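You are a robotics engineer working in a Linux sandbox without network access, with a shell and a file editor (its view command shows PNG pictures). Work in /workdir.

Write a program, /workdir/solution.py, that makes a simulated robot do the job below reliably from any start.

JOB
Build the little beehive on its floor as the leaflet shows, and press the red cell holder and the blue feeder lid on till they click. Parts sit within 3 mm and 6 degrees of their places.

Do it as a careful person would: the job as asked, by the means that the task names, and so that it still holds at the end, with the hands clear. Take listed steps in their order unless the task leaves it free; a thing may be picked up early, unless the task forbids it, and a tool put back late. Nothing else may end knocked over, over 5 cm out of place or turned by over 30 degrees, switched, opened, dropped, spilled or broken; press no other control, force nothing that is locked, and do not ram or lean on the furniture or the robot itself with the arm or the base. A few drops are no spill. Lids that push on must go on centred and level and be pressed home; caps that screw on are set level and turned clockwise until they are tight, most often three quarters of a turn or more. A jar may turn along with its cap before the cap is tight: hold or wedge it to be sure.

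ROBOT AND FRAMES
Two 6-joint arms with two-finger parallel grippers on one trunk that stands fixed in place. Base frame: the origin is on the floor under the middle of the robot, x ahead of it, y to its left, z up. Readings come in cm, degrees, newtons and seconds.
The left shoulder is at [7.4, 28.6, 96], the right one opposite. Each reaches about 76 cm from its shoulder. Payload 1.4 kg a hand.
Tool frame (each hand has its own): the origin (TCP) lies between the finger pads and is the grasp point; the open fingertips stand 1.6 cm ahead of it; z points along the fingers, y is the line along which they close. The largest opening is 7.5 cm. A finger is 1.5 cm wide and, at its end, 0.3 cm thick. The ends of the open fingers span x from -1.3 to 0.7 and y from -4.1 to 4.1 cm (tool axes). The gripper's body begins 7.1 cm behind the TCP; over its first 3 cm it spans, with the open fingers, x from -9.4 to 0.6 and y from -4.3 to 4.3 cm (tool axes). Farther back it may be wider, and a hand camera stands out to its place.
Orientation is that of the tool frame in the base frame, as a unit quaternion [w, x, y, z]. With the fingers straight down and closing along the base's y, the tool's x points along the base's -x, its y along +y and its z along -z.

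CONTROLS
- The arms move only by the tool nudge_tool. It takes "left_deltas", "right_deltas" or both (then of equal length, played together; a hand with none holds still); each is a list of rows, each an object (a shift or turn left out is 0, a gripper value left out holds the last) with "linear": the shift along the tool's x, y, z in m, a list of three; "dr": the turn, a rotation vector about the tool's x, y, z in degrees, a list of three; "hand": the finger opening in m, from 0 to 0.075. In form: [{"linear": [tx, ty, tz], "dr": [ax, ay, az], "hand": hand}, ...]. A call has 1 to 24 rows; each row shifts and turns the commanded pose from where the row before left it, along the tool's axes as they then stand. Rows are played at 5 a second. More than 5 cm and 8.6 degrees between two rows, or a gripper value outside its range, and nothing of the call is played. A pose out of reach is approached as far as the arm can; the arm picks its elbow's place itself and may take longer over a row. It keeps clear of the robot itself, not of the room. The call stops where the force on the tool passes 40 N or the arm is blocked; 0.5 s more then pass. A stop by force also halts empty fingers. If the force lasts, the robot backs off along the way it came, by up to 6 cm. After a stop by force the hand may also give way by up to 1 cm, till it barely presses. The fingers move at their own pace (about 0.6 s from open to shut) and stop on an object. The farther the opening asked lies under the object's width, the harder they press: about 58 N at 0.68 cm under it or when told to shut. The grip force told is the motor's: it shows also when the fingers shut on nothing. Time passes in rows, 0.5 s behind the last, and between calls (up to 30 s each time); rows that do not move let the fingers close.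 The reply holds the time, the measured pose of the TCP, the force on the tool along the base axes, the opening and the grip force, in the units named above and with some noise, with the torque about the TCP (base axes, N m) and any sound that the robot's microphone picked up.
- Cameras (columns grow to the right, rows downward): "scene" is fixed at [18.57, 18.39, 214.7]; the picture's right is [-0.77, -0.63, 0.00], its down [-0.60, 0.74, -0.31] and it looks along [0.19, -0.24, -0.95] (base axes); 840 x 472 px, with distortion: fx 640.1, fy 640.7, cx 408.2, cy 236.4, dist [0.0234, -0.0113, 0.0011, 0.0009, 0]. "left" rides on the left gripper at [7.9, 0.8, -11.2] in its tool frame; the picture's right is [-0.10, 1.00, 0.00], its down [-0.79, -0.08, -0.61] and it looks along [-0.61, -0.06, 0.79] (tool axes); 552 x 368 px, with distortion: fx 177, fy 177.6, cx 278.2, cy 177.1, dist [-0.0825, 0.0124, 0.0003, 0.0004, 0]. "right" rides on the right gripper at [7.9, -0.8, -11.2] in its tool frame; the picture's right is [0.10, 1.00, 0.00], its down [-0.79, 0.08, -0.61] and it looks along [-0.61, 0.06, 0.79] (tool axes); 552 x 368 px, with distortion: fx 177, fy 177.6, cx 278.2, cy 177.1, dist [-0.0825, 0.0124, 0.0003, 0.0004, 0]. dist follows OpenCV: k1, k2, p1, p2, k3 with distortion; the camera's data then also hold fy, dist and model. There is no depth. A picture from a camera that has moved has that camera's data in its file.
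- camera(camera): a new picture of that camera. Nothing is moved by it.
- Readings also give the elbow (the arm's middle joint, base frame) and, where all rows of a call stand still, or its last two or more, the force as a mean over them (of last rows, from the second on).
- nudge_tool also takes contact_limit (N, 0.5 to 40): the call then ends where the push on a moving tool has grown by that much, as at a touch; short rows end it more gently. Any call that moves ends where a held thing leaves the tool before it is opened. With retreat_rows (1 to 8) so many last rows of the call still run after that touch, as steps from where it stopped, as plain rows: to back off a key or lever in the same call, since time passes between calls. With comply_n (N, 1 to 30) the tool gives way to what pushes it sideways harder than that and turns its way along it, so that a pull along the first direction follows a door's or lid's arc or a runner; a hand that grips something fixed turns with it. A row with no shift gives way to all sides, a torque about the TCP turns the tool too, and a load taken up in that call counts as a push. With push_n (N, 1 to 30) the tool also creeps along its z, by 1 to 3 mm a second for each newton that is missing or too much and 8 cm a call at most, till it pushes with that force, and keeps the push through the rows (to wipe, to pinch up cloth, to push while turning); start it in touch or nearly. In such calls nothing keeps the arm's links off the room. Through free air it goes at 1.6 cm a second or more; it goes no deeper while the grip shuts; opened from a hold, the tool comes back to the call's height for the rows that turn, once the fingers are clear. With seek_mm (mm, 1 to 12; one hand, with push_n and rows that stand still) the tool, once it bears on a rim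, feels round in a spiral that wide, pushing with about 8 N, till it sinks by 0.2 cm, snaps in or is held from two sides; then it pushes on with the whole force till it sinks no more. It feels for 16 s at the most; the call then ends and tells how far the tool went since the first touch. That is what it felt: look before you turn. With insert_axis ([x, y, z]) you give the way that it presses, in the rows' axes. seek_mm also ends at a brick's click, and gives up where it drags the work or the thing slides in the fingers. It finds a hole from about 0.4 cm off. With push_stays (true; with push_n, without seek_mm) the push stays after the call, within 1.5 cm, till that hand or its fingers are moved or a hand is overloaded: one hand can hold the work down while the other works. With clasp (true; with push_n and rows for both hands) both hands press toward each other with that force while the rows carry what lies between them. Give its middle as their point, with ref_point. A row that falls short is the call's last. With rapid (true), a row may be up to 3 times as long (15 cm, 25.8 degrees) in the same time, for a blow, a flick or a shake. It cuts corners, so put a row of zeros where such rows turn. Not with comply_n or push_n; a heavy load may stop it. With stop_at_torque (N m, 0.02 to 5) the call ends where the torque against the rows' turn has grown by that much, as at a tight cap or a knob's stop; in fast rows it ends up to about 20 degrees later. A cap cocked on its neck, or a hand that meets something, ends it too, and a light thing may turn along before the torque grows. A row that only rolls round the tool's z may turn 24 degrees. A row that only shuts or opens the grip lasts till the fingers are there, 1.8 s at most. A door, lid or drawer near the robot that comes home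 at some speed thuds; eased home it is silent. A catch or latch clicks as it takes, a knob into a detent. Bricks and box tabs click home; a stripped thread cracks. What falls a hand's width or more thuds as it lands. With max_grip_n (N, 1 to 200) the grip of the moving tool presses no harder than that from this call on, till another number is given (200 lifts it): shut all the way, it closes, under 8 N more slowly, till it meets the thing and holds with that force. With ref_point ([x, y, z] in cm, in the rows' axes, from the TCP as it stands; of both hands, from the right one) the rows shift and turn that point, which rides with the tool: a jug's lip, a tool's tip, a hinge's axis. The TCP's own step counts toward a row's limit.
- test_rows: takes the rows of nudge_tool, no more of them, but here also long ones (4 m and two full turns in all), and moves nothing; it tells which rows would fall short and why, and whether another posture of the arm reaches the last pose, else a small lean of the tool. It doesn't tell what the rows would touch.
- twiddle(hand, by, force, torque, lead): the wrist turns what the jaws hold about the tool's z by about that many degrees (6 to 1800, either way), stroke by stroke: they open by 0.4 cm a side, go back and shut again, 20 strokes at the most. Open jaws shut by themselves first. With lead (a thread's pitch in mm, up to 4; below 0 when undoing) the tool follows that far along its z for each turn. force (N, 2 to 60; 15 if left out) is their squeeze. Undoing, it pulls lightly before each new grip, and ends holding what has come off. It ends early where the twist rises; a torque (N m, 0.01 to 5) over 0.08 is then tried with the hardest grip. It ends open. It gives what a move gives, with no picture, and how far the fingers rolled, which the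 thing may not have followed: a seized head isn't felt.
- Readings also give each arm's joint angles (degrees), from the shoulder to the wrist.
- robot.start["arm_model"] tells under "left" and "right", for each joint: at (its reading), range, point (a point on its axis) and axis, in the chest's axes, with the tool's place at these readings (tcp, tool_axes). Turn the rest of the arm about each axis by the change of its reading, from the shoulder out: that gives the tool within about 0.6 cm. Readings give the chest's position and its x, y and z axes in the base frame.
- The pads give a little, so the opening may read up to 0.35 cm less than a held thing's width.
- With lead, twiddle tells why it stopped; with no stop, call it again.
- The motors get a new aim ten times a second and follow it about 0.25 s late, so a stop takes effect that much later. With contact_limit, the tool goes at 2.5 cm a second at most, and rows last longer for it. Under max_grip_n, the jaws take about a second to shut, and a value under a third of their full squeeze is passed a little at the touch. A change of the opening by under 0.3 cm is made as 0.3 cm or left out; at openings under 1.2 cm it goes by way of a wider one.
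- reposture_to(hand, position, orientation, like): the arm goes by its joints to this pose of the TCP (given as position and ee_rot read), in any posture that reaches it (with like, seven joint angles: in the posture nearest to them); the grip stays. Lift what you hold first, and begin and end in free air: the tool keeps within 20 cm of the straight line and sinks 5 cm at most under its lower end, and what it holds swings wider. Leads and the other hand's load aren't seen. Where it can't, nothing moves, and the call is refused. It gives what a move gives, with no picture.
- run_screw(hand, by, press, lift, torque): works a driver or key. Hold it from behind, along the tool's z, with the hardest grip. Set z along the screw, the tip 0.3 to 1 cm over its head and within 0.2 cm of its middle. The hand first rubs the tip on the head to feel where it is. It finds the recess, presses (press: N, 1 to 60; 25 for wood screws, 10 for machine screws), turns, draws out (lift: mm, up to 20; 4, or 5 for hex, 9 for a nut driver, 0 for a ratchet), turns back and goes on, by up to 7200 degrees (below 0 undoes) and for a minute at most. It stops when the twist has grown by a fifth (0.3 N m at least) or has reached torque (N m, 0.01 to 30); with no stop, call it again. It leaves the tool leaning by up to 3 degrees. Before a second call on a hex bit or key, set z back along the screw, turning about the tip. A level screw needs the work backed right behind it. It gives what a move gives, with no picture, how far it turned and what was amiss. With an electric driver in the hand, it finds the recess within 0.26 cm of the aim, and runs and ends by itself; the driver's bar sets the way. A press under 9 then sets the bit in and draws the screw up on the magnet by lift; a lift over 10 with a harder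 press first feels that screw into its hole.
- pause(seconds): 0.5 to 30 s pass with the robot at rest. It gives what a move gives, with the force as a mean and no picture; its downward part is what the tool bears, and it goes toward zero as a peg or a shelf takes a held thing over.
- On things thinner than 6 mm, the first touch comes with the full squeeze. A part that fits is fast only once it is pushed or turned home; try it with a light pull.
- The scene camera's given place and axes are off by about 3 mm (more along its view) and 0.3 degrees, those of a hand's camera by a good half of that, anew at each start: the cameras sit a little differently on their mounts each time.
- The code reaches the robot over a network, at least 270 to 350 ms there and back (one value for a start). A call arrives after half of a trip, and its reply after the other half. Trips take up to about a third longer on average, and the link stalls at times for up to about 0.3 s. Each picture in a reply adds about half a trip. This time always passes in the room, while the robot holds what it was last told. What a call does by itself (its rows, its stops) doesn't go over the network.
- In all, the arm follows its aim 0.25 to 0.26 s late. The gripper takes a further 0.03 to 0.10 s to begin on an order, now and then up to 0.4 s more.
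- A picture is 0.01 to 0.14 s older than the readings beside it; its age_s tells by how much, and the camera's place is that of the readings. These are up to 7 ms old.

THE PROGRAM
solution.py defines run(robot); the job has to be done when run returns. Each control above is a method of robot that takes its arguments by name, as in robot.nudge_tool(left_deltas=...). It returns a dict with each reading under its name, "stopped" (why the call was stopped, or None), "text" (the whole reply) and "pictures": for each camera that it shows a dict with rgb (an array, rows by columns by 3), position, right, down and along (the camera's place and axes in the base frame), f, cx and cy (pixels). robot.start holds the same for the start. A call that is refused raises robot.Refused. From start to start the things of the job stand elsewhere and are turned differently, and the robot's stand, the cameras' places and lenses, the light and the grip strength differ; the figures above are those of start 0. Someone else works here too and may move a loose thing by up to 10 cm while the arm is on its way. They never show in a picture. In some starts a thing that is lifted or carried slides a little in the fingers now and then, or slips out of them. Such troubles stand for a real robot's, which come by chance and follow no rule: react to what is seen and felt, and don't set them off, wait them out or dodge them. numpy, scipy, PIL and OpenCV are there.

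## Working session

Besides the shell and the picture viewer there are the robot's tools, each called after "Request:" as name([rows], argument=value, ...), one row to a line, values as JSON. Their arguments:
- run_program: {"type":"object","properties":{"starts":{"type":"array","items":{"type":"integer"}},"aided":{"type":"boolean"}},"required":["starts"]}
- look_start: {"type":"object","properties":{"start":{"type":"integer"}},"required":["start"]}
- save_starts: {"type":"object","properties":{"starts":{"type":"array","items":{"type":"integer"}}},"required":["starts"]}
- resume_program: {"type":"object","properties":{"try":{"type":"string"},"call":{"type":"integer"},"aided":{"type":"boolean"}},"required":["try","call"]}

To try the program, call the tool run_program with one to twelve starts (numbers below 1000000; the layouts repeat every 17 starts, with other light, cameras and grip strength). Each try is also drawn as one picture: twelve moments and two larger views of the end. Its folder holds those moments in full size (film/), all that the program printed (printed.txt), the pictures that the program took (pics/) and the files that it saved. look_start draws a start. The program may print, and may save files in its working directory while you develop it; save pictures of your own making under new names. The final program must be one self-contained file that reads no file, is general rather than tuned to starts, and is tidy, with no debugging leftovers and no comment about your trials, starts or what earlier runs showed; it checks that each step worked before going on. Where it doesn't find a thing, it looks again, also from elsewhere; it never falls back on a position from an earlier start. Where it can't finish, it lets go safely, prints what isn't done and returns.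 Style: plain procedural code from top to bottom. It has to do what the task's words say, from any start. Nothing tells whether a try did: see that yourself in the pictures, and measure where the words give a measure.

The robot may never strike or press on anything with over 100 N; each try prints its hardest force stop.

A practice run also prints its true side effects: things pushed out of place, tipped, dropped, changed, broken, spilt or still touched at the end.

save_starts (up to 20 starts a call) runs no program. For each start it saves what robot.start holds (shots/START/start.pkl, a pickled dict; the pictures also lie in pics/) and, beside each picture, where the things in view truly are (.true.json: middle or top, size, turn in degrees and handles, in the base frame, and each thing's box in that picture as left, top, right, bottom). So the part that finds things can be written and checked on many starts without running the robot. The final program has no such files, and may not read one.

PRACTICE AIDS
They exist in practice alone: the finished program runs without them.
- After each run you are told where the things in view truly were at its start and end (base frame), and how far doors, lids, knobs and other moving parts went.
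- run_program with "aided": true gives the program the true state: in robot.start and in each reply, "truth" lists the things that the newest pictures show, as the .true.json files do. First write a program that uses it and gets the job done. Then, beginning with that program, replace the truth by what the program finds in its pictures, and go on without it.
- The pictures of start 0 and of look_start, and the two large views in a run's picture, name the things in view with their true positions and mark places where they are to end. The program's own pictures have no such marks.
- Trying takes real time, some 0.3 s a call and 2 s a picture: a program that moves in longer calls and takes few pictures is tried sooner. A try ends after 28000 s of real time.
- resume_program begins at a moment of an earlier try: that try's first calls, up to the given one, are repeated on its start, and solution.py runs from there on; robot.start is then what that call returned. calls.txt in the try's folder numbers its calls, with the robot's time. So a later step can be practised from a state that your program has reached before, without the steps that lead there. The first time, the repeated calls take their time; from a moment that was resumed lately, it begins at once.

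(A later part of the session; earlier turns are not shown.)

```bash
cd /workdir; grep -v creep runs/009_start0/trace.txt | awk '/^\[(13[2-9]|1[4-6][0-9]|17[01]|39[0-9]|4[01][0-9]|68[0-9]|69[01]|7[3-9][0-9]) /' | cut -c1-210
```

```text
[132 280s] look 0.3s all 0.55 r:0.27,0.5 | floor n988 s0.49 c116,0.68 d0.18,0.3
[132 280s] === set_down floor True
[132 280s] plan grille ('left', '0.8 pitch 30 open 3.4')
[133 286s] travel right True [-15. -32. 110.  78.   0.   0.] err [-0.22 -0.9  -0.75  0.16 -0.98 -0.01]
[134 288s] travel left True [  9.   9. 141.   3.  18.  39.] err [-45.95 -64.67 -23.    84.54 -62.24 -77.75]
[135 288s] look 0.3s all 0.70 l:0.83,2.6 | grille n79 s0.68 c105,0.94 d0.92,0.5
[153 344s] look 0.4s all 0.66 l:1.28,4.2 | grille n24 s0.46 c7,0.92 d0.16,0.8
[167 385s] grip left 0 0.0 38.7
[168 387s] grip left 3.4 3.4 0.0
[171 393s] === pick grille False
[171 393s] === build_in grille False
[171 393s] plan grille ('left', '0.8 pitch 30 open 3.4')
[171 393s] travel right True [-15. -32. 110.  78.   0.   0.] err [-0.23 -1.24 -0.44  0.32 -0.97  0.09]
[390 748s] look 0.6s all 0.64 l:0.00,0.1 r:0.05,0.1 | frame 1 n251 s0.77 c139,0.18 d0.02,0.0 MISS [-0.18  0.02  1.42  0.17  0.84 -0.21] | box n1060 s0.64 c167,0.86 d0.00,0.0
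[394 752s] look 0.7s all 0.65 l:0.02,0.0 r:0.05,0.1 | frame 1 n241 s0.83 c134,0.21 d0.04,0.1 MISS [-0.07  0.17  1.23  0.46  0.87 -0.13] | box n1067 s0.64 c167,0.84 d0.05,0.0
[399 758s] look 0.7s all 0.66 l:0.05,0.0 r:0.02,0.1 | frame 1 n244 s0.85 c136,0.21 d0.01,0.1 MISS [-0.26 -0.06  1.29 -0.08  1.23 -0.06] | box n1066 s0.65 c168,0.85 d0.01,0.1
[404 764s] look 0.7s all 0.66 l:0.03,0.1 r:0.05,0.1 | frame 1 n250 s0.86 c137,0.19 d0.02,0.2 MISS [-0.28 -0.07  1.31  0.02  1.41  0.05] | box n1061 s0.65 c168,0.88 d0.01,0.1
[412 775s] look 0.7s all 0.65 l:0.06,0.2 r:0.16,0.1 | frame 1 n128 s0.80 c86,0.20 d0.06,0.2 MISS [-0.07  0.18 -0.08  0.76  0.56 -0.02] | box n1031 s0.68 c162,0.87 d0.02,0.1
[412 775s] === seat_part frame 1 True
[413 778s] bear 0 [1.3, 0.3, 0.0] [ 48.28 -10.7   87.01]
[414 780s] grip right 2.26 2.28 0.0
[419 786s] look 0.7s all 0.63 l:0.01,0.1 r:0.14,0.1 | frame 1 n205 s0.80 c112,0.58 d0.15,1.3 MISS [-0.08  0.4   0.01 -0.59  0.84 -0.2 ]
[419 786s] === build_in frame 1 False
[419 786s] plan frame 1 ('right', '4.2 pitch 30 open 2.6')
[684 1255s] look 1.0s all 0.65 l:0.07,0.2 r:0.24,0.3 | dummy n105 s0.78 c114,0.91 d0.08,0.3 MISS [-0.26 -0.03  0.1   0.06  0.86  0.36] | box n921 s0.63 c139,0.81 d0.01,0.0
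[684 1255s] === seat_part dummy True
[685 1259s] bear 0 [-1.4, -0.4, -0.5] [ 36.42 -10.36  87.09]
[686 1261s] grip right 2.5 2.48 0.0
[691 1266s] look 0.9s all 0.66 l:0.08,0.2 r:0.20,0.1 | dummy n196 s0.95 c123,0.86 d0.14,1.4 MISS [-0.45  0.    0.14  0.37  2.32  0.35]
[691 1266s] === build_in dummy False
[691 1266s] plan dummy ('right', '2.3 pitch 8 open 2.6')
[733 1339s] look 0.9s all 0.65 l:0.02,0.3 r:0.16,0.3 | dummy n110 s0.87 c117,0.91 d0.07,0.1 MISS [-0.09 -0.03  0.18 -0.16 -0.08 -0.1 ] | box n932 s0.62 c136,0.83 d0.01,0.2
[733 1339s] === seat_part dummy True
[734 1343s] bear 0 [-1.6, 0.5, -0.3] [ 36.12 -10.2   87.11]
[735 1344s] grip right 2.5 2.52 0.2
[740 1350s] look 0.9s all 0.66 l:0.01,0.1 r:0.21,0.3 | dummy n184 s0.90 c131,0.88 d0.26,0.7 MISS [-0.12  0.09  0.45  0.53 -0.04 -0.08]
[740 1350s] === build_in dummy False
[740 1350s] plan crown ('left', '0.9 pitch 38 open 3.5999999999999996')
[741 1358s] travel right True [-15. -32. 110.  78.   0.   0.] err [ 0.54 -0.09 -0.55 -0.65 -0.54  0.21]
[742 1363s] travel left True [-38.  22. 121.   7. -25. -32.] err [ 0.26  4.21  1.7   0.4  -3.24  3.81]
[743 1363s] look 0.5s all 0.67 l:0.65,1.5 | crown n392 s0.61 c111,0.49 d0.06,0.5
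[746 1369s] look 0.3s all 0.72 l:0.24,0.4 | crown n427 s0.62 c119,0.44 d0.02,0.3
[750 1378s] grip left 0 1.33 58.5
[754 1384s] look 0.4s all 0.77 l:0.22,0.3 | crown n383 s0.77 c110,0.45 d0.21,1.7
[754 1384s] === pick crown True
[755 1391s] travel left True [-45.  42.  62.  48.  26.  42.] err [-0.05  2.43  0.69 -0.23 -0.81 -0.33]
[756 1395s] travel right True [-11.  18. 109.  38. -54.  10.] err [ 0.02 -0.09 -0.48  1.11  0.5  -0.38]
[758 1395s] look 1.5s all 0.61 l:0.52,1.7 r:0.68,0.4 | crown n657 s0.72 c197,0.50 d0.04,0.2 MISS [ 0.31 -1.06  1.68 -3.42 -2.91 -0.23] | box n439 s0.74 c81,0.84 d0.06,0.1
[763 1403s] look 0.9s all 0.64 l:0.13,0.3 r:0.13,0.1 | crown n656 s0.74 c198,0.49 d0.01,0.1 MISS [ 0.29 -0.09  1.42  0.63 -1.51  0.07] | box n420 s0.57 c75,0.88 d0.01,0.0
[767 1408s] look 0.9s all 0.65 l:0.04,0.2 r:0.07,0.2 | crown n656 s0.75 c198,0.46 d0.01,0.1 MISS [ 0.07  0.1   1.66  1.   -0.71  0.22] | box n423 s0.67 c72,0.88 d0.02,0.1
[772 1414s] look 0.9s all 0.70 l:0.02,0.1 r:0.08,0.1 | crown n659 s0.76 c198,0.50 d0.00,0.3 MISS [-0.08  0.05  1.25  0.97 -0.1   0.17] | box n405 s0.77 c74,0.86 d0.01,0.1
[775 1417s] look 0.9s all 0.70 l:0.01,0.0 r:0.01,0.1 | crown n651 s0.76 c198,0.51 d0.00,0.0 MISS [-0.08  0.06  1.26  0.98 -0.17  0.07] | box n409 s0.77 c73,0.85 d0.02,0.0
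[779 1421s] look 0.9s all 0.69 l:0.01,0.2 r:0.03,0.2 | crown n655 s0.76 c198,0.49 d0.01,0.1 MISS [-0.07  0.06  1.28  1.06 -0.06  0.09] | box n405 s0.75 c74,0.88 d0.01,0.0
[782 1424s] look 0.9s all 0.70 l:0.02,0.1 r:0.02,0.1 | crown n653 s0.76 c198,0.50 d0.00,0.0 MISS [-0.04  0.05  1.27  1.01 -0.04  0.08] | box n407 s0.80 c74,0.86 d0.02,0.0
[790 1436s] look 0.8s all 0.69 l:0.30,1.0 r:0.24,0.5 | crown n657 s0.75 c199,0.49 d0.04,1.6 MISS [-0.03  0.14  0.7   0.23 -2.48  0.51] | box n363 s0.78 c73,0.87 d0.05,0.0
[795 1443s] look 1.0s all 0.68 l:0.49,0.3 r:0.11,0.3 | crown n649 s0.78 c198,0.48 d0.01,0.1 MISS [ 0.18 -0.2   1.49  0.01 -0.28  0.45] | box n428 s0.67 c73,0.88 d0.03,0.2
[798 1446s] look 0.9s all 0.67 l:0.07,0.4 r:0.04,0.1 | crown n653 s0.78 c200,0.48 d0.01,0.0 MISS [-0.05  0.06  1.67  0.35  0.09  0.47] | box n423 s0.71 c73,0.88 d0.01,0.0
```

```bash
cd /workdir; ls; wc -l src/*.py dev/*.py; cat mk.sh; cat src/a_geometry.py src/b_shapes.py src/c_arm.py src/d_world.py
```

```text
bak
dev
mk.sh
pics
runs
shots
solution.py
src
start0
tab.py
v
    79 src/a_geometry.py
   111 src/b_shapes.py
    74 src/c_arm.py
   101 src/d_world.py
   148 src/e_fit.py
    94 src/f_parts.py
   223 src/g_find.py
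   259 src/h_plan.py
   131 src/i_move.py
   117 src/j_look.py
   199 src/k_job.py
    12 dev/al.py
    56 dev/ba.py
    27 dev/col.py
    39 dev/core.py
    29 dev/dims.py
    18 dev/e1.py
    32 dev/e2.py
    26 dev/e3.py
    35 dev/e4.py
    46 dev/e5.py
    12 dev/e6.py
    39 dev/explib.py
    30 dev/fing.py
    16 dev/fr.py
    71 dev/hook.py
   152 dev/kin.py
    18 dev/kin0.py
    35 dev/mock.py
    27 dev/rect.py
    24 dev/rv.py
     8 dev/sheet.py
     9 dev/t.py
    32 dev/tf.py
    24 dev/tp.py
  2353 total
#!/bin/bash
cd /workdir; if [ "$1" = final ]; then cat src/*.py > solution.py; else cat src/*.py dev/hook.py $1 > solution.py; fi; python -c "import ast;ast.parse(open('solution.py').read())"; wc -l solution.py
"""Builds the little beehive as its leaflet shows.

Every part has a shape model whose edges are fitted to the cameras' pictures. The fits tell where the parts are, where
the hands truly are and how a part sits in the fingers; the hands are steered by them. Lengths are in cm, angles in
degrees, poses are 4 x 4 matrices, and a part's origin is the middle of its underside.
"""
import itertools

import cv2
import numpy as np
from scipy.ndimage import binary_fill_holes
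from scipy.spatial import ConvexHull
from scipy.spatial.transform import Rotation

# ---------------------------------------------------------------------------------------------------------- geometry

UP = np.array([0.0, 0.0, 1.0])


def pose(place=(0, 0, 0), axes=np.eye(3)):
    out = np.eye(4)
    out[:3, :3], out[:3, 3] = axes, place
    return out


def turned(x=0.0, y=0.0, z=0.0):
    """The pose that turns by the rotation vector (x, y, z)."""
    return pose(axes=cv2.Rodrigues(np.radians([float(x), float(y), float(z)]))[0])


def shifted(x=0.0, y=0.0, z=0.0):
    return pose((x, y, z))


def stepped(step):
    """The pose of a step: three shifts and a rotation vector."""
    return shifted(*step[:3]) @ turned(*step[3:])


def inverse(frame):
    return pose(-frame[:3, :3].T @ frame[:3, 3], frame[:3, :3].T)


def step_between(first, second):
    """The step, in the first pose's axes, that leads to the second."""
    change = inverse(first) @ second
    return np.r_[change[:3, 3], Rotation.from_matrix(change[:3, :3]).as_rotvec(degrees=True)]


def between(first, second, share):
    return first @ stepped(step_between(first, second) * share)


def carried(frame, points):
    return points @ frame[:3, :3].T + frame[:3, 3]


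def into(frame, points):
    return (points - frame[:3, 3]) @ frame[:3, :3]


def length(vectors):
    return np.sqrt(np.sum(np.square(vectors), axis=-1))


def unit(vectors):
    return vectors / (length(vectors)[..., None] + 1e-12)


def yaw_of(frame):
    return np.degrees(np.arctan2(frame[1, 0] - frame[0, 1], frame[0, 0] + frame[1, 1]))


def tilt_of(frame):
    return np.degrees(np.arccos(np.clip(frame[2, 2], -1, 1)))


def wrapped(angle, period=360.0):
    return (angle + period / 2) % period - period / 2


# ------------------------------------------------------------------------------------------------------------ shapes
# A box is (x from, x to, y from, y to, z from, z to); a tube is (x, y, inner radius, outer radius, z from, z to).

def mirrored(box, axes):
    """The box and its mirror images in x, y or both."""
    boxes = [tuple(box)]
    if "x" in axes:
        boxes += [(-b[1], -b[0]) + b[2:] for b in boxes]
    if "y" in axes:
        boxes += [b[:2] + (-b[3], -b[2]) + b[4:] for b in boxes]
    return boxes


def depth_outside(shape, points):
    """How far the points lie outside the shape; below zero inside."""
    depth = np.full(len(points), np.inf)
    for box in shape["boxes"]:
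        over = np.maximum(box[0::2] - points, points - box[1::2])
        depth = np.minimum(depth, length(np.maximum(over, 0)) + np.minimum(over.max(axis=1), 0))
    for x, y, inner, outer, low, high in shape["tubes"]:
        radius = np.hypot(points[:, 0] - x, points[:, 1] - y)
        across = np.maximum(radius - outer, inner - radius) if inner else radius - outer
        over = np.c_[across, np.maximum(low - points[:, 2], points[:, 2] - high)]
        depth = np.minimum(depth, length(np.maximum(over, 0)) + np.minimum(over.max(axis=1), 0))
    return depth


def circle(x, y, radius, z, spacing):
    angles = np.linspace(0, 2 * np.pi, max(12, int(2 * np.pi * radius / spacing)), endpoint=False)
    outward = np.c_[np.cos(angles), np.sin(angles), 0 * angles]
    return np.array([x, y, z]) + radius * outward, np.cross(UP, outward), outward


def make_shape(boxes=(), tubes=(), holes=(), spacing=0.3):
    """A shape with points along its creases. Holes (x, y, radius, z) only add their rims."""
    shape = {"boxes": np.array(boxes, float).reshape(-1, 6), "tubes": np.array(tubes, float).reshape(-1, 6)}
    lines = []
    for box, axis, i, j in itertools.product(shape["boxes"], range(3), (0, 1), (0, 1)):
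        first, second = (axis + 1) % 3, (axis + 2) % 3
        low, high = box[2 * axis:2 * axis + 2]
        count = max(1, int((high - low) / spacing))
        points = np.zeros((count, 3))
        points[:, axis] = low + (np.arange(count) + 0.5) * (high - low) / count
        points[:, first], points[:, second] = box[2 * first + i], box[2 * second + j]
        lines.append([points] + [np.tile(np.eye(3)[k], (count, 1)) for k in (axis, first)])
    for x, y, inner, outer, low, high in shape["tubes"]:
        lines += [circle(x, y, radius, z, spacing / 2) for radius in (inner, outer) if radius for z in (low, high)]
    points, along, across = (np.vstack(column) for column in zip(*lines))
    third = np.cross(along, across)
    filled = sum(depth_outside(shape, points + 0.02 * (i * across + j * third)) < 0 for i in (-1, 1) for j in (-1, 1))
    keep = np.flatnonzero(filled % 2 == 1)
    keep = keep[np.unique(np.round(np.c_[points, along][keep], 2), axis=0, return_index=True)[1]]
    rims = [circle(*hole, spacing / 2) for hole in holes]
    shape["points"] = np.vstack([points[keep]] + [rim[0] for rim in rims])
    shape["along"] = np.vstack([along[keep]] + [rim[1] for rim in rims])
    shape["low"], shape["high"] = shape["points"].min(axis=0), shape["points"].max(axis=0)
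    return shape


def outline_of(shape, eye):
    """Points on the shape's edges as seen from eye, with the edges' directions."""
    points, along = [shape["points"]], [shape["along"]]
    for x, y, _, radius, low, high in shape["tubes"]:
        bearing = np.arctan2(eye[1] - y, eye[0] - x)
        spread = np.arccos(radius / max(np.hypot(eye[0] - x, eye[1] - y), radius))
        heights = np.arange(low + 0.1, high - 0.05, 0.15)
        for angle in (bearing - spread, bearing + spread):
            points.append(np.array([x + radius * np.cos(angle), y + radius * np.sin(angle), 0]) + np.outer(heights, UP))
            along.append(np.tile(UP, (len(heights), 1)))
    return np.vstack(points), np.vstack(along)


def slab(eye, rays, low, high):
    """Where the rays enter and leave the space between low and high, as shares of their length."""
    first, second = (low - eye) / rays, (high - eye) / rays
    return np.minimum(first, second), np.maximum(first, second)


def within_radius(eye, rays, radius):
    """Where the rays enter and leave an upright cylinder round the origin."""
    square, cross = np.sum(rays[:, :2] ** 2, axis=1), rays[:, :2] @ eye[:2]
    root = cross ** 2 - square * (eye[:2] @ eye[:2] - radius ** 2)
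    half = np.where(root > 0, np.sqrt(np.abs(root)), -1e9)
    return (-cross - half) / square, (-cross + half) / square


def first_hit(shape, eye, points, grown=0.0):
    """The share of the way from eye to each point at which the shape, grown a little, is met; inf for none."""
    rays = points - eye
    rays = np.where(np.abs(rays) < 1e-9, 1e-9, rays)
    hit = np.full(len(points), np.inf)
    enter, leave = slab(eye, rays, shape["low"] - abs(grown), shape["high"] + abs(grown))
    near = np.flatnonzero(enter.max(axis=1) < leave.min(axis=1))
    rays = rays[near]
    spans = []
    for box in shape["boxes"]:
        enter, leave = slab(eye, rays, box[0::2] - grown, box[1::2] + grown)
        spans.append((enter.max(axis=1), leave.min(axis=1)))
    for x, y, inner, outer, low, high in shape["tubes"]:
        top, bottom = slab(eye[2], rays[:, 2], low - grown, high + grown)
        enter, leave = within_radius(eye - (x, y, 0), rays, outer + grown)
        enter, leave = np.maximum(enter, top), np.minimum(leave, bottom)
        if inner:
            hollow_from, hollow_to = within_radius(eye - (x, y, 0), rays, inner - grown)
            enter = np.where((hollow_from < enter) & (enter < hollow_to), hollow_to, enter)
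        spans.append((enter, leave))
    for enter, leave in spans:
        hit[near] = np.minimum(hit[near], np.where((enter < leave) & (enter > 0), enter, np.inf))
    return hit


# --------------------------------------------------------------------------------------------------------------- arms
# Joint angles are counted here as: swing, shoulder, elbow, wrist pitch, wrist yaw, roll; the same way on both arms.

HANDS = ("left", "right")
ARM_FOOT = {"left": np.array([6.0, 30.0, 96.0]), "right": np.array([6.0, -30.0, 96.0])}
LINKS = np.array([[0, 0, 0], [2, 0, 0], [0, 0, 26.4], [-6, 0, 24.5], [0, 0, 7.4], [0, 0, 0], [4.4, 0, 16.63]])
JOINT_AXES = np.eye(3)[[2, 1, 1, 1, 0, 2]]
JOINT_LOW = np.array([-140.0, -88.0, 14.0, -88.0, -88.0, -118.0])
JOINT_HIGH = np.array([140.0, 118.0, 175.0, 88.0, 88.0, 118.0])


def joint_frames(hand, joints):
    """The frames of the six joints and, last, of the tool."""
    frames = [pose(ARM_FOOT[hand])]
    for link, axis, angle in zip(LINKS, JOINT_AXES, joints):
        frames.append(frames[-1] @ shifted(*link) @ turned(*axis * angle))
    return frames[1:] + [frames[-1] @ shifted(*LINKS[6])]


def tool_at(hand, joints):
    return joint_frames(hand, joints)[6]


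def joints_for(hand, tools):
    """The joint angles for one tool pose or a stack of them; out of reach, the elbow's angle falls under its range."""
    axes = tools[..., :3, :3]
    wrist = tools[..., :3, 3] - axes @ LINKS[6] - ARM_FOOT[hand]
    swing = np.arctan2(wrist[..., 1], wrist[..., 0])
    cos, sin = np.cos(swing)[..., None], np.sin(swing)[..., None]
    outward, sideways = cos * axes[..., 0, :] + sin * axes[..., 1, :], cos * axes[..., 1, :] - sin * axes[..., 0, :]
    pitch = np.arctan2(outward[..., 2], axes[..., 2, 2]) % (2 * np.pi)
    out = length(wrist[..., :2]) - LINKS[1, 0] - LINKS[4, 2] * np.sin(pitch)
    up = wrist[..., 2] - LINKS[4, 2] * np.cos(pitch)
    upper, fore = length(LINKS[2:4])
    cos_bend = (out ** 2 + up ** 2 - upper ** 2 - fore ** 2) / (2 * upper * fore)
    bend = np.arccos(np.clip(cos_bend, -1, 1)) - np.maximum(cos_bend - 1, 0)
    shoulder = np.arctan2(out, up) - np.arctan2(fore * np.sin(bend), upper + fore * np.cos(bend))
    elbow = bend - np.arctan2(LINKS[3, 0], LINKS[3, 2])
    yaw, roll = np.arcsin(np.clip(-sideways[..., 2], -1, 1)), np.arctan2(sideways[..., 0], sideways[..., 1])
    return np.degrees(np.stack([swing, shoulder, elbow, pitch - shoulder - elbow, yaw, roll], axis=-1))


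def jacobian(hand, joints):
    """The tool's shift and turn, in the base's axes, for a degree of each joint."""
    frames = joint_frames(hand, joints)
    axes = np.array([frame[:3, :3] @ axis for frame, axis in zip(frames, JOINT_AXES)])
    levers = frames[6][:3, 3] - np.array([frame[:3, 3] for frame in frames[:6]])
    return np.vstack([np.radians(np.cross(axes, levers)).T, axes.T])


def read_tool(reply, hand):
    return pose(reply[hand + "_position"], Rotation.from_quat(np.roll(reply[hand + "_ee_rot"], -1)).as_matrix())


def read_joints(reply, hand):
    """The joint angles, from their own coarse readings and the finer reading of the tool's position."""
    side = 1 if hand == "right" else -1
    joints = (np.delete(reply[hand + "_joint angles"], 2) - [0, 0, 0, 0, 90, 0]) * [side, 1, 1, 1, side, side]
    chest = pose(reply["chest position"], np.transpose(reply["chest axes"])) @ shifted(z=-ARM_FOOT[hand][2])
    missing = into(chest, np.array(reply[hand + "_position"])) - tool_at(hand, joints)[:3, 3]
    rates = jacobian(hand, joints)[:3]
    return joints + rates.T @ np.linalg.solve(rates @ rates.T + 0.03 * np.eye(3), missing)


def row_between(first, second):
    step = step_between(first, second)
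    return {"linear": (step[:3] / 100).tolist(), "dr": step[3:].tolist()}


def tool_pose(place, heading=0.0, pitch=0.0, roll=0.0):
    """The tool with its fingers down, then pitched toward the heading and rolled about the fingers."""
    return shifted(*place) @ turned(z=heading) @ turned(y=180 - pitch) @ turned(z=roll)


# -------------------------------------------------------------------------------------------------------------- world
# WORLD holds what the program believes: each body's pose, relative to its parent where it has one. A held part is a
# child of its hand, and a part that is built in is a child of the part that carries it.

WORLD = {}
ARMS = {hand: {"error": np.zeros(9)} for hand in HANDS}
RANDOM = np.random.default_rng(0)


def where(name):
    body = WORLD[name]
    return body["pose"] if body["parent"] is None else where(body["parent"]) @ body["pose"]


def put(name, frame, parent=None):
    WORLD[name] = {"parent": parent, "pose": frame if parent is None else inverse(where(parent)) @ frame}


def lineage(name):
    return [] if name is None else [name] + lineage(WORLD[name]["parent"])


def things():
    return [name for name in WORLD if name in SHAPES]


def loose_things():
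    return [name for name in things() if WORLD[name]["parent"] is None and name != "floor"]


def true_tool(hand, joints):
    """Where the tool truly is at these readings. An arm's error is six joint angles and a shift."""
    error = ARMS[hand]["error"]
    return shifted(*error[6:]) @ tool_at(hand, joints + error[:6])


def joints_to_read(hand, tool):
    error = ARMS[hand]["error"]
    return joints_for(hand, shifted(*-error[6:]) @ tool) - error[:6]


def corners(x, y, z):
    return np.array(list(itertools.product(x, y, z)), float)


def make_hull(points):
    hull = ConvexHull(points)
    return {"corners": points[hull.vertices], "planes": np.unique(np.round(hull.equations, 4), axis=0),
            "faces": points[hull.simplices]}


# The hand in the tool's axes; a finger as it stands on the side of +y with the grip shut.
FINGER_NECK = corners((-2.6, 0.65), (0, 0.58), (-1.2,))
FINGER_HULLS = [make_hull(np.vstack([corners((-0.35, 0.65), (0, 0.2), (1.6,)), FINGER_NECK])),
                make_hull(np.vstack([FINGER_NECK, corners((-6.0, 0.65), (0, 2.3), (-5.4,)),
                                     corners((-7.5, 0.65), (0, 2.3), (-7.2,))]))]
PALM_HULLS = [make_hull(corners((-9.4, 0.65), (-4.3, 4.3), (-10.1, -6.4))),
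              make_hull(corners((-7.4, -1.4), (-3.0, 3.0), (-19.0, -10.1)))]
CAMERA_HULLS = [make_hull(corners((6.8, 10.2), (-2.2, 2.2), (-13.6, -10.0))),
                make_hull(corners((-1.4, 8.0), (-1.2, 1.2), (-14.5, -12.0)))]
LINK_HULLS = {1: make_hull(corners((-4.5, 4.5), (-5.0, 5.0), (-4.0, 31.0))),
              2: make_hull(corners((-9.5, -2.0), (-4.0, 4.0), (-4.0, 28.0))),
              3: make_hull(corners((-8.5, 3.5), (-3.5, 3.5), (-3.0, 10.5)))}


def robot_hulls(hand, with_camera=True):
    """The arm's convex pieces, each with its pose."""
    tool, half = where(hand), ARMS[hand]["opening"] / 2
    frames = joint_frames(hand, ARMS[hand]["joints"])
    pieces = [(hull, frames[index]) for index, hull in LINK_HULLS.items()]
    pieces += [(hull, tool) for hull in PALM_HULLS + (CAMERA_HULLS if with_camera else [])]
    return pieces + [(hull, tool @ np.diag([1, side, 1, 1]) @ shifted(y=half))
                     for hull in FINGER_HULLS for side in (-1, 1)]


def hull_hides(hull, eye, points, grown):
    normals, offsets = hull["planes"][:, :3], hull["planes"][:, 3] - grown
    rates = (points - eye) @ normals.T
    shares = -(normals @ eye + offsets) / np.where(np.abs(rates) < 1e-9, 1e-9, rates)
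    return np.where(rates < 0, shares, 0).max(axis=1) < np.minimum(np.where(rates >= 0, shares, 1).min(axis=1), 1)


def robot_hides(camera, points):
    eye = where(camera)[:3, 3]
    hidden = np.zeros(len(points), bool)
    for hand in HANDS:
        own = hand in lineage(camera)
        for hull, frame in robot_hulls(hand, with_camera=not own):
            hidden |= hull_hides(hull, into(frame, eye), into(frame, points), 0.15 if own else 0.4)
    return hidden


def things_hide(camera, points, names):
    eye = where(camera)[:3, 3]
    hidden = np.zeros(len(points), bool)
    for name in names:
        frame = where(name)
        hidden |= first_hit(SHAPES[name], into(frame, eye), into(frame, points), -0.02) < 1
    return hidden
```

```bash
cd /workdir; cat src/e_fit.py src/f_parts.py
```

```text
# ------------------------------------------------------------------------------------- fitting the shapes to pictures

PROFILE_STEP = 0.5      # pixels between the samples across an edge
EDGE_NOISE = 1.0        # pixels


def make_view(camera, picture):
    image = np.ascontiguousarray(picture["rgb"][..., :3], np.float32)
    lens = (picture["f"], picture.get("fy", picture["f"]), picture["cx"], picture["cy"], *picture.get("dist", [0] * 5))
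    return {"camera": camera + " camera", "image": image, "soft": cv2.GaussianBlur(image, (0, 0), 0.6), "lens": lens}


def camera_pose(picture):
    axes = np.transpose([picture["right"], picture["down"], picture["along"]])
    return pose(picture["position"], Rotation.from_matrix(axes).as_matrix())


def project(view, points):
    """The pixels of points in the base frame, and whether they lie in the picture."""
    fx, fy, cx, cy, k1, k2, p1, p2, k3 = view["lens"]
    local = into(where(view["camera"]), points)
    depth = np.maximum(local[..., 2], 1e-3)
    x, y = np.clip(local[..., 0] / depth, -3, 3), np.clip(local[..., 1] / depth, -3, 3)
    square = x * x + y * y
    radial = 1 + square * (k1 + square * (k2 + square * k3))
    u = cx + fx * (x * radial + 2 * p1 * x * y + p2 * (square + 2 * x * x))
    v = cy + fy * (y * radial + 2 * p2 * x * y + p1 * (square + 2 * y * y))
    rows, columns = view["image"].shape[:2]
    inside = (local[..., 2] > 1) & (u > 2) & (u < columns - 3) & (v > 2) & (v < rows - 3)
    return np.stack([u, v], axis=-1), inside & (square < 1.5 * (cx ** 2 + cy ** 2) / fx ** 2)


def colours_at(image, pixels):
    """The picture's values at rows of pixels."""
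    return cv2.remap(image, pixels.astype(np.float32), None, cv2.INTER_CUBIC, borderMode=cv2.BORDER_REPLICATE)


def visible_edges(view, names):
    """The points on these bodies' edges that the view should show, each in its body's own frame."""
    eye = where(view["camera"])[:3, 3]
    edges = {}
    for name in names:
        frame = where(name)
        points, along = outline_of(OUTLINES[name], into(frame, eye))
        world = carried(frame, points)
        pixels, inside = project(view, world)
        run = length(project(view, world + along @ frame[:3, :3].T * 0.25)[0] - pixels)
        keep = np.flatnonzero(inside & (np.cumsum(np.minimum(run / 2, 1)) % 1 < run / 2))
        if name in SHAPES:
            keep = keep[~things_hide(view["camera"], world[keep], things())]
            keep = keep[~robot_hides(view["camera"], world[keep])]
        if len(keep):
            edges[name] = points[keep], along[keep]
    return edges


def measure_edges(view, edges, reach):
    """For each edge point: how its pixel moves across the edge, and the picture's edges within reach of it."""
    world = np.vstack([carried(where(name), points) for name, (points, _) in edges.items()])
    along = np.vstack([along @ where(name)[:3, :3].T for name, (_, along) in edges.items()])
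    pixels = project(view, world)[0]
    motion = np.stack([project(view, world + 0.01 * axis)[0] - pixels for axis in np.eye(3)], axis=-1) / 0.01
    tangent = unit(np.einsum("nij,nj->ni", motion, along))
    normal = tangent[:, ::-1] * (1, -1)
    offsets = np.arange(-reach - 1, reach + 1.1, PROFILE_STEP)
    across = pixels[:, None] + offsets[:, None] * normal[:, None]
    profile = sum(colours_at(view["soft"], across + shift * tangent[:, None]) for shift in (-1.2, 0, 1.2)) / 3
    slope = length(profile[:, 2:] - profile[:, :-2]) / (2 * PROFILE_STEP)
    before, middle, after = slope[:, :-2], slope[:, 1:-1], slope[:, 2:]
    contrast = middle / (length(profile[:, 2:-2]) + 50)
    quality = np.where((middle > before) & (middle >= after) & (contrast > 0.015), contrast / (contrast + 0.06), 0)
    exact = offsets[2:-2] + PROFILE_STEP * (after - before) / np.maximum(4 * middle - 2 * before - 2 * after, 1e-6)
    best = np.argsort(-quality, axis=1)[:, :max(3, int(reach * 0.6))]
    return {"camera": view["camera"], "world": world, "push": np.einsum("ni,nij->nj", normal, motion),
            "owner": np.concatenate([[name] * len(points) for name, (points, _) in edges.items()]),
            "offset": np.take_along_axis(exact, best, 1), "quality": np.take_along_axis(quality, best, 1)}


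def edge_rates(found, name):
    """How far each edge point moves across its edge, in pixels, for each unit of a step of this body."""
    frame = where(name)
    moved = [owner for owner in set(found["owner"]) if name in lineage(owner)]
    sign = np.isin(found["owner"], moved).astype(float) - (name in lineage(found["camera"]))
    push = found["push"] @ frame[:3, :3] * sign[:, None]
    return np.c_[push, np.radians(np.cross(into(frame, found["world"]), push))]


def nearest_edges(offset, quality, expected, gate):
    """For expected offsets, with any number of leading axes: the likeliest edge's offset and its weight."""
    weight = quality / (1 + ((offset - expected[..., None]) / gate) ** 2) ** 2
    best = weight.argmax(axis=-1)[..., None]
    return np.take_along_axis(offset + 0 * weight, best, -1)[..., 0], np.take_along_axis(weight, best, -1)[..., 0]


def lock_on(views, names, body, spread, tries=150):
    """Moves one body to the best of many local fits, begun at random within its spread."""
    edges = [(view, visible_edges(view, names)) for view in views]
    edges = [(view, seen) for view, seen in edges if seen]
    rates = [edge_rates(measure_edges(view, seen, 2), body) * spread for view, seen in edges]
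    if not edges or np.count_nonzero(length(np.vstack(rates))) < 12:
        return
    rates = np.vstack(rates)
    used = RANDOM.permutation(np.flatnonzero(length(rates)))[:400]
    reach = int(np.clip(2.5 * np.percentile(length(rates[used]), 80) + 3, 5, 30))
    found = [measure_edges(view, seen, reach) for view, seen in edges]
    offset, quality = (np.vstack([part[key] for part in found])[used] for key in ("offset", "quality"))
    rates = rates[used]
    grid = np.arange(-reach - 6, reach + 6.1, 0.25)
    squares = (rates[:, :, None] * rates[:, None]).reshape(-1, 36)
    steps = RANDOM.normal(size=(tries, 6)) * np.linspace(0, 1.4, tries)[:, None] ** 0.5
    for gate in (4.0, 2.5, 1.5):
        targets, weights = nearest_edges(offset, quality, grid[:, None] + 0 * offset[:, 0], gate)
        for _ in range(4):
            cells = np.clip(np.rint((steps @ rates.T - grid[0]) / 0.25), 0, len(grid) - 1).astype(int)
            target, weight = (np.take_along_axis(table, cells, 0) for table in (targets, weights))
            normal = (weight @ squares).reshape(-1, 6, 6) + np.eye(6) * gate ** 2
            steps = np.linalg.solve(normal, ((weight * target) @ rates)[..., None])[..., 0]
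    best = np.argmax(weight.sum(axis=1) - (0.3 + len(used) / 300) * np.sum(steps ** 2, axis=1))
    WORLD[body]["pose"] = WORLD[body]["pose"] @ stepped(steps[best] * spread)


def refine(views, names, spreads, expected):
    """Fits all bodies in spreads together, each held toward its expected pose. Returns for each name how many edge
    points should show and what share of them does."""
    bodies = list(spreads)
    scale = np.concatenate([spreads[body] for body in bodies])
    tally = {name: np.zeros(2) for name in names}
    for gates in ((2.0, 1.5, 1.2), (1.2, 1.0, 1.0, 1.0)):
        edges = [(view, visible_edges(view, names)) for view in views]
        found = [measure_edges(view, seen, 4) for view, seen in edges if seen]
        if not found:
            return {name: (0, 0.0) for name in names}
        rates = np.vstack([np.hstack([edge_rates(part, body) for body in bodies]) for part in found]) * scale
        offset, quality = (np.vstack([part[key] for part in found]) for key in ("offset", "quality"))
        strayed = np.concatenate([step_between(expected[body], WORLD[body]["pose"]) for body in bodies]) / scale
        step = np.zeros(len(scale))
        for gate in gates:
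            target, weight = nearest_edges(offset, quality, rates @ step, gate)
            weighted = rates.T * weight / EDGE_NOISE ** 2
            step = np.linalg.solve(weighted @ rates + np.eye(len(scale)), weighted @ target - strayed)
        for body, change in zip(bodies, (step * scale).reshape(-1, 6)):
            WORLD[body]["pose"] = WORLD[body]["pose"] @ stepped(change)
    owner = np.concatenate([part["owner"] for part in found])
    matched = ((np.abs(offset - (rates @ step)[:, None]) < 0.8) & (quality > 0)).any(axis=1)
    return {name: (np.sum(owner == name), matched[owner == name].sum() / max(1, np.sum(owner == name)))
            for name in names}


# -------------------------------------------------------------------------------------------------------------- parts
# The hive's x runs along its long side, and its entrance faces -y.

TABLE = 74.0
FRAMES = ["frame 1", "frame 2", "frame 3", "frame 4"]
SMALL = ["grille", "block", "holder", "dish", "cup", "lid"]
ORDER = ["grille", "block", "box", *FRAMES, "dummy", "crown", "holder", "dish", "cup", "lid", "roof"]

SHAPES = {
    "floor": make_shape(
        mirrored((7.5, 8.9, -6.5, 6.5, 0, 0.8), "x") + mirrored((4.2, 8.9, -6.5, 6.5, 0.8, 1.2), "x")
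        + mirrored((-4.2, 4.2, 2.7, 6.5, 0.8, 1.2), "y") + mirrored((4.95, 8.9, -6.5, 6.5, 1.2, 1.6), "x")
        + mirrored((-4.95, 4.95, 3.45, 6.5, 1.2, 1.6), "y") + mirrored((7.7, 8.9, -6.5, 6.5, 1.6, 3.2), "x")
        + mirrored((3.55, 7.7, -6.5, -5.3, 1.6, 3.2), "x") + mirrored((6.9, 7.55, 4.5, 5.15, 1.6, 3.9), "xy")
        + mirrored((2.5, 3.3, -5.15, -4.9, 1.6, 1.9), "x") + mirrored((2.5, 3.3, -6.9, -6.65, 1.6, 1.9), "x")
        + [(-7.7, 7.7, 5.3, 6.5, 1.6, 3.2), (-5.5, 5.5, -9.5, -6.5, 1.2, 1.6)]),
    "grille": make_shape([(-4.8, 4.8, -3.3, 3.3, 0, 0.3), (-2, 2, -0.5, 0.5, 0.3, 1.6)]),
    "block": make_shape([(-3.4, 3.4, -0.6, 0.6, 0.6, 1.55)] + mirrored((1.2, 3.4, -0.6, 0.6, 0, 0.6), "x")),
    "box": make_shape(
        mirrored((7.7, 8.9, -6.5, 6.5, 0, 9), "x") + mirrored((-7.7, 7.7, 5.3, 6.5, 0, 8.2), "y")
        + mirrored((-7.7, 7.7, 6.1, 6.5, 8.2, 9), "y") + mirrored((0.9, 2.1, 5.45, 6.1, 8.2, 8.8), "xy")
        + mirrored((3.9, 5.1, 5.45, 6.1, 8.2, 8.8), "xy") + mirrored((6.9, 7.5, 5.45, 6.1, 8.2, 8.8), "xy"),
        [(x, 0, 0, 0.25, 9, 9.75) for x in (-8.2, 8.2)]),
    **dict.fromkeys(FRAMES, make_shape(
        [(-0.8, 0.8, -6, 6, 6.8, 7.6), (-0.6, 0.6, -4.3, 4.3, 0, 0.6), (-0.2, 0.2, -4.3, 4.3, 0.6, 6.8)]
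        + mirrored((-0.6, 0.6, 4.3, 4.9, 0, 6.8), "y"))),
    "dummy": make_shape([(-0.8, 0.8, -6, 6, 6.8, 7.6), (-0.4, 0.4, -4.9, 4.9, 0, 6.8)]),
    "crown": make_shape([(-8.9, 8.9, -6.5, 6.5, 0, 0.6), (0.4, 1.6, -3, 3, 0.6, 2.4)],
                        holes=[(-4.3, 0, 1.15, 0.6), (4.9, 0, 0.95, 0.6), (-8.2, 0, 0.38, 0.6), (8.2, 0, 0.38, 0.6)]),
    "holder": make_shape(tubes=[(0, 0, 0, 0.85, 0, 0.8), (0, 0, 0, 1.4, 0.8, 2.0)]),
    "dish": make_shape(tubes=[(0, 0, 0, 1.0, 0, 0.5), (0, 0, 0, 3.0, 0.5, 0.8), (0, 0, 2.7, 3.0, 0.8, 3.0),
                              (0, 0, 0, 0.6, 0.8, 2.0)]),
    "cup": make_shape(tubes=[(0, 0, 0, 1.25, 0, 1.9)]),
    "lid": make_shape(tubes=[(0, 0, 0, 2.6, 0, 0.3), (0, 0, 0, 3.0, 0.3, 0.6), (0, 0, 0, 0.7, 0.6, 1.8)]),
    "roof": make_shape([(-9.9, 9.9, -7.5, 7.5, 0, 5.7), (-10, 10, -7.6, 7.6, 5.7, 6), (-4.5, 4.5, -0.9, 0.9, 6, 7.8)]),
    "stand": make_shape(
        [(-8.5, 8.5, -6.3, 6.3, 0, 0.6)] + mirrored((-8.5, 8.5, 5.4, 6.3, 0.6, 8), "y")
        + mirrored((1.1, 2.3, 5.4, 6.3, 8, 8.2), "xy") + mirrored((4.5, 5.7, 5.4, 6.3, 8, 8.2), "xy")
        + mirrored((7.9, 8.5, 5.4, 6.3, 8, 8.2), "xy")),
    "leaflet": make_shape([(-21, 21, 0, 14, 0, 0.1)], spacing=0.8),
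    "sheet": make_shape([(-21, 21, 0, 29.7, 0, 0.2)], spacing=0.8)}
IN_STAND = {name: shifted(x, 0, 1.2) for name, x in zip(FRAMES + ["dummy"], (-6.8, -3.4, 3.4, 6.8, 0))}
COMES_WITH = {"stand": IN_STAND, "leaflet": {"sheet": shifted(z=0.8) @ turned(x=59)}}


def finger_outline(opening):
    """Points along the edges at which a hand's camera sees its own fingers against the room."""
    knots = np.array([(-4.4, 0.09, -3.4), (-1.58, -0.05, 0.02), (-0.35, -0.03, 1.49), (0.65, 0.03, 1.6),
                      (0.65, 0.24, 1.6), (0.6, 0.75, -1.08), (0.72, 2.0, -4.39)]) + (0, opening / 2, 0)
    lines = [np.linspace(knots[i], knots[i + 1], 15) * (1, side, 1) for i in (0, 1, 2, 4, 5) for side in (-1, 1)]
    return {"points": np.vstack([(line[1:] + line[:-1]) / 2 for line in lines]), "tubes": [],
            "along": unit(np.vstack([np.diff(line, axis=0) for line in lines]))}


OUTLINES = {**SHAPES, **dict.fromkeys(HANDS, finger_outline(7.5))}


def make_part(fold, holds, carrier=None, seat=(0, 0, 0), depth=0.0, lift=0.0, clicks=False, grip=200, key=0.0, home=0.2):
    """fold: in how many turns the part looks the same. holds: where the fingertips take it, as (x, y, z, heading,
    width). depth: how far above its seat it can catch on a rim. lift: from how high it has to come straight down."""
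    grasps = [(tool_pose((x, y, z + 0.5 * abs(np.sin(np.radians(pitch)))), heading, pitch) @ shifted(-0.15, 0, -1.6),
               width, pitch) for x, y, z, heading, width in holds for pitch in np.arange(-30, 61, 7.5)]
    return {"turns": np.array([turned(z=360 * i / fold) for i in range(fold)]), "round": fold > 2,
            "grasps": np.array([grasp[0] for grasp in grasps]), "widths": np.array([grasp[1] for grasp in grasps]),
            "costs": np.array([(grasp[2] / 55) ** 2 for grasp in grasps]), "carrier": carrier, "seat": shifted(*seat),
            "depth": depth, "lift": max(lift, depth), "clicks": clicks, "grip": grip, "key": key * UP, "home": home}


BAR = [(0, 0, 6.6, 90, 1.6)]
PARTS = {
    "floor": make_part(1, [(x, -0.4, 1.95, heading, 1.2) for x in (-8.3, 8.3) for heading in (-90, 90)]
                       + [(0, 5.9, 1.95, heading, 1.2) for heading in (0, 180)]),
    "grille": make_part(2, [(0, 0, 0.6, 0, 1.0)], "floor", (0, 0, 1.2), 0.4, 2.7),
    "block": make_part(2, [(0, 0, 0.4, 0, 1.2), (0, 0, 0.4, 90, 6.8)], "floor", (0, -5.9, 1.6), 1.6),
    "box": make_part(2, [(side * 8.3, 0, 6.8, 90, 1.2) for side in (-1, 1)]
                     + [(0, side * 5.9, 6.5, 0, 1.2) for side in (-1, 1)], "floor", (0, 0, 3.2), 0.7),
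    **{name: make_part(2, BAR, "box", (x, 0, 1.4), 0.8, 8.2, key=6.8) for name, x in zip(FRAMES + ["dummy"], (-6, -3, 0, 3, 6))},
    "crown": make_part(1, [(1, 0, 0.95, heading, 1.2) for heading in (-90, 90)], "box", (0, 0, 9), 0.75),
    "holder": make_part(24, [(0, 0, 0.95, 0, 2.8)], "crown", (4.9, 0, -0.2), 0.8, 2.6, clicks=True, home=0.55),
    "dish": make_part(24, [(0, 0, 1.2, 0, 6.0)], "crown", (-4.3, 0, 0.1), 0.5, 2.3),
    "cup": make_part(24, [(0, 0, 0.8, 0, 2.5)], "dish", (0, 0, 0.8), 1.2, 2.2),
    "lid": make_part(24, [(0, 0, 0.85, 0, 1.4)], "dish", (0, 0, 2.7), 0.3, clicks=True, home=0.5),
    "roof": make_part(2, [(0, 0, 6.35, 0, 1.8)], "crown", (0, 0, -1.0), 1.6, 5.6)}


def seat_in_hive(name):
    part = PARTS[name]
    return part["seat"] if part["carrier"] is None else seat_in_hive(part["carrier"]) @ part["seat"]


def is_built(name):
    return name in WORLD and "floor" in lineage(name)
```

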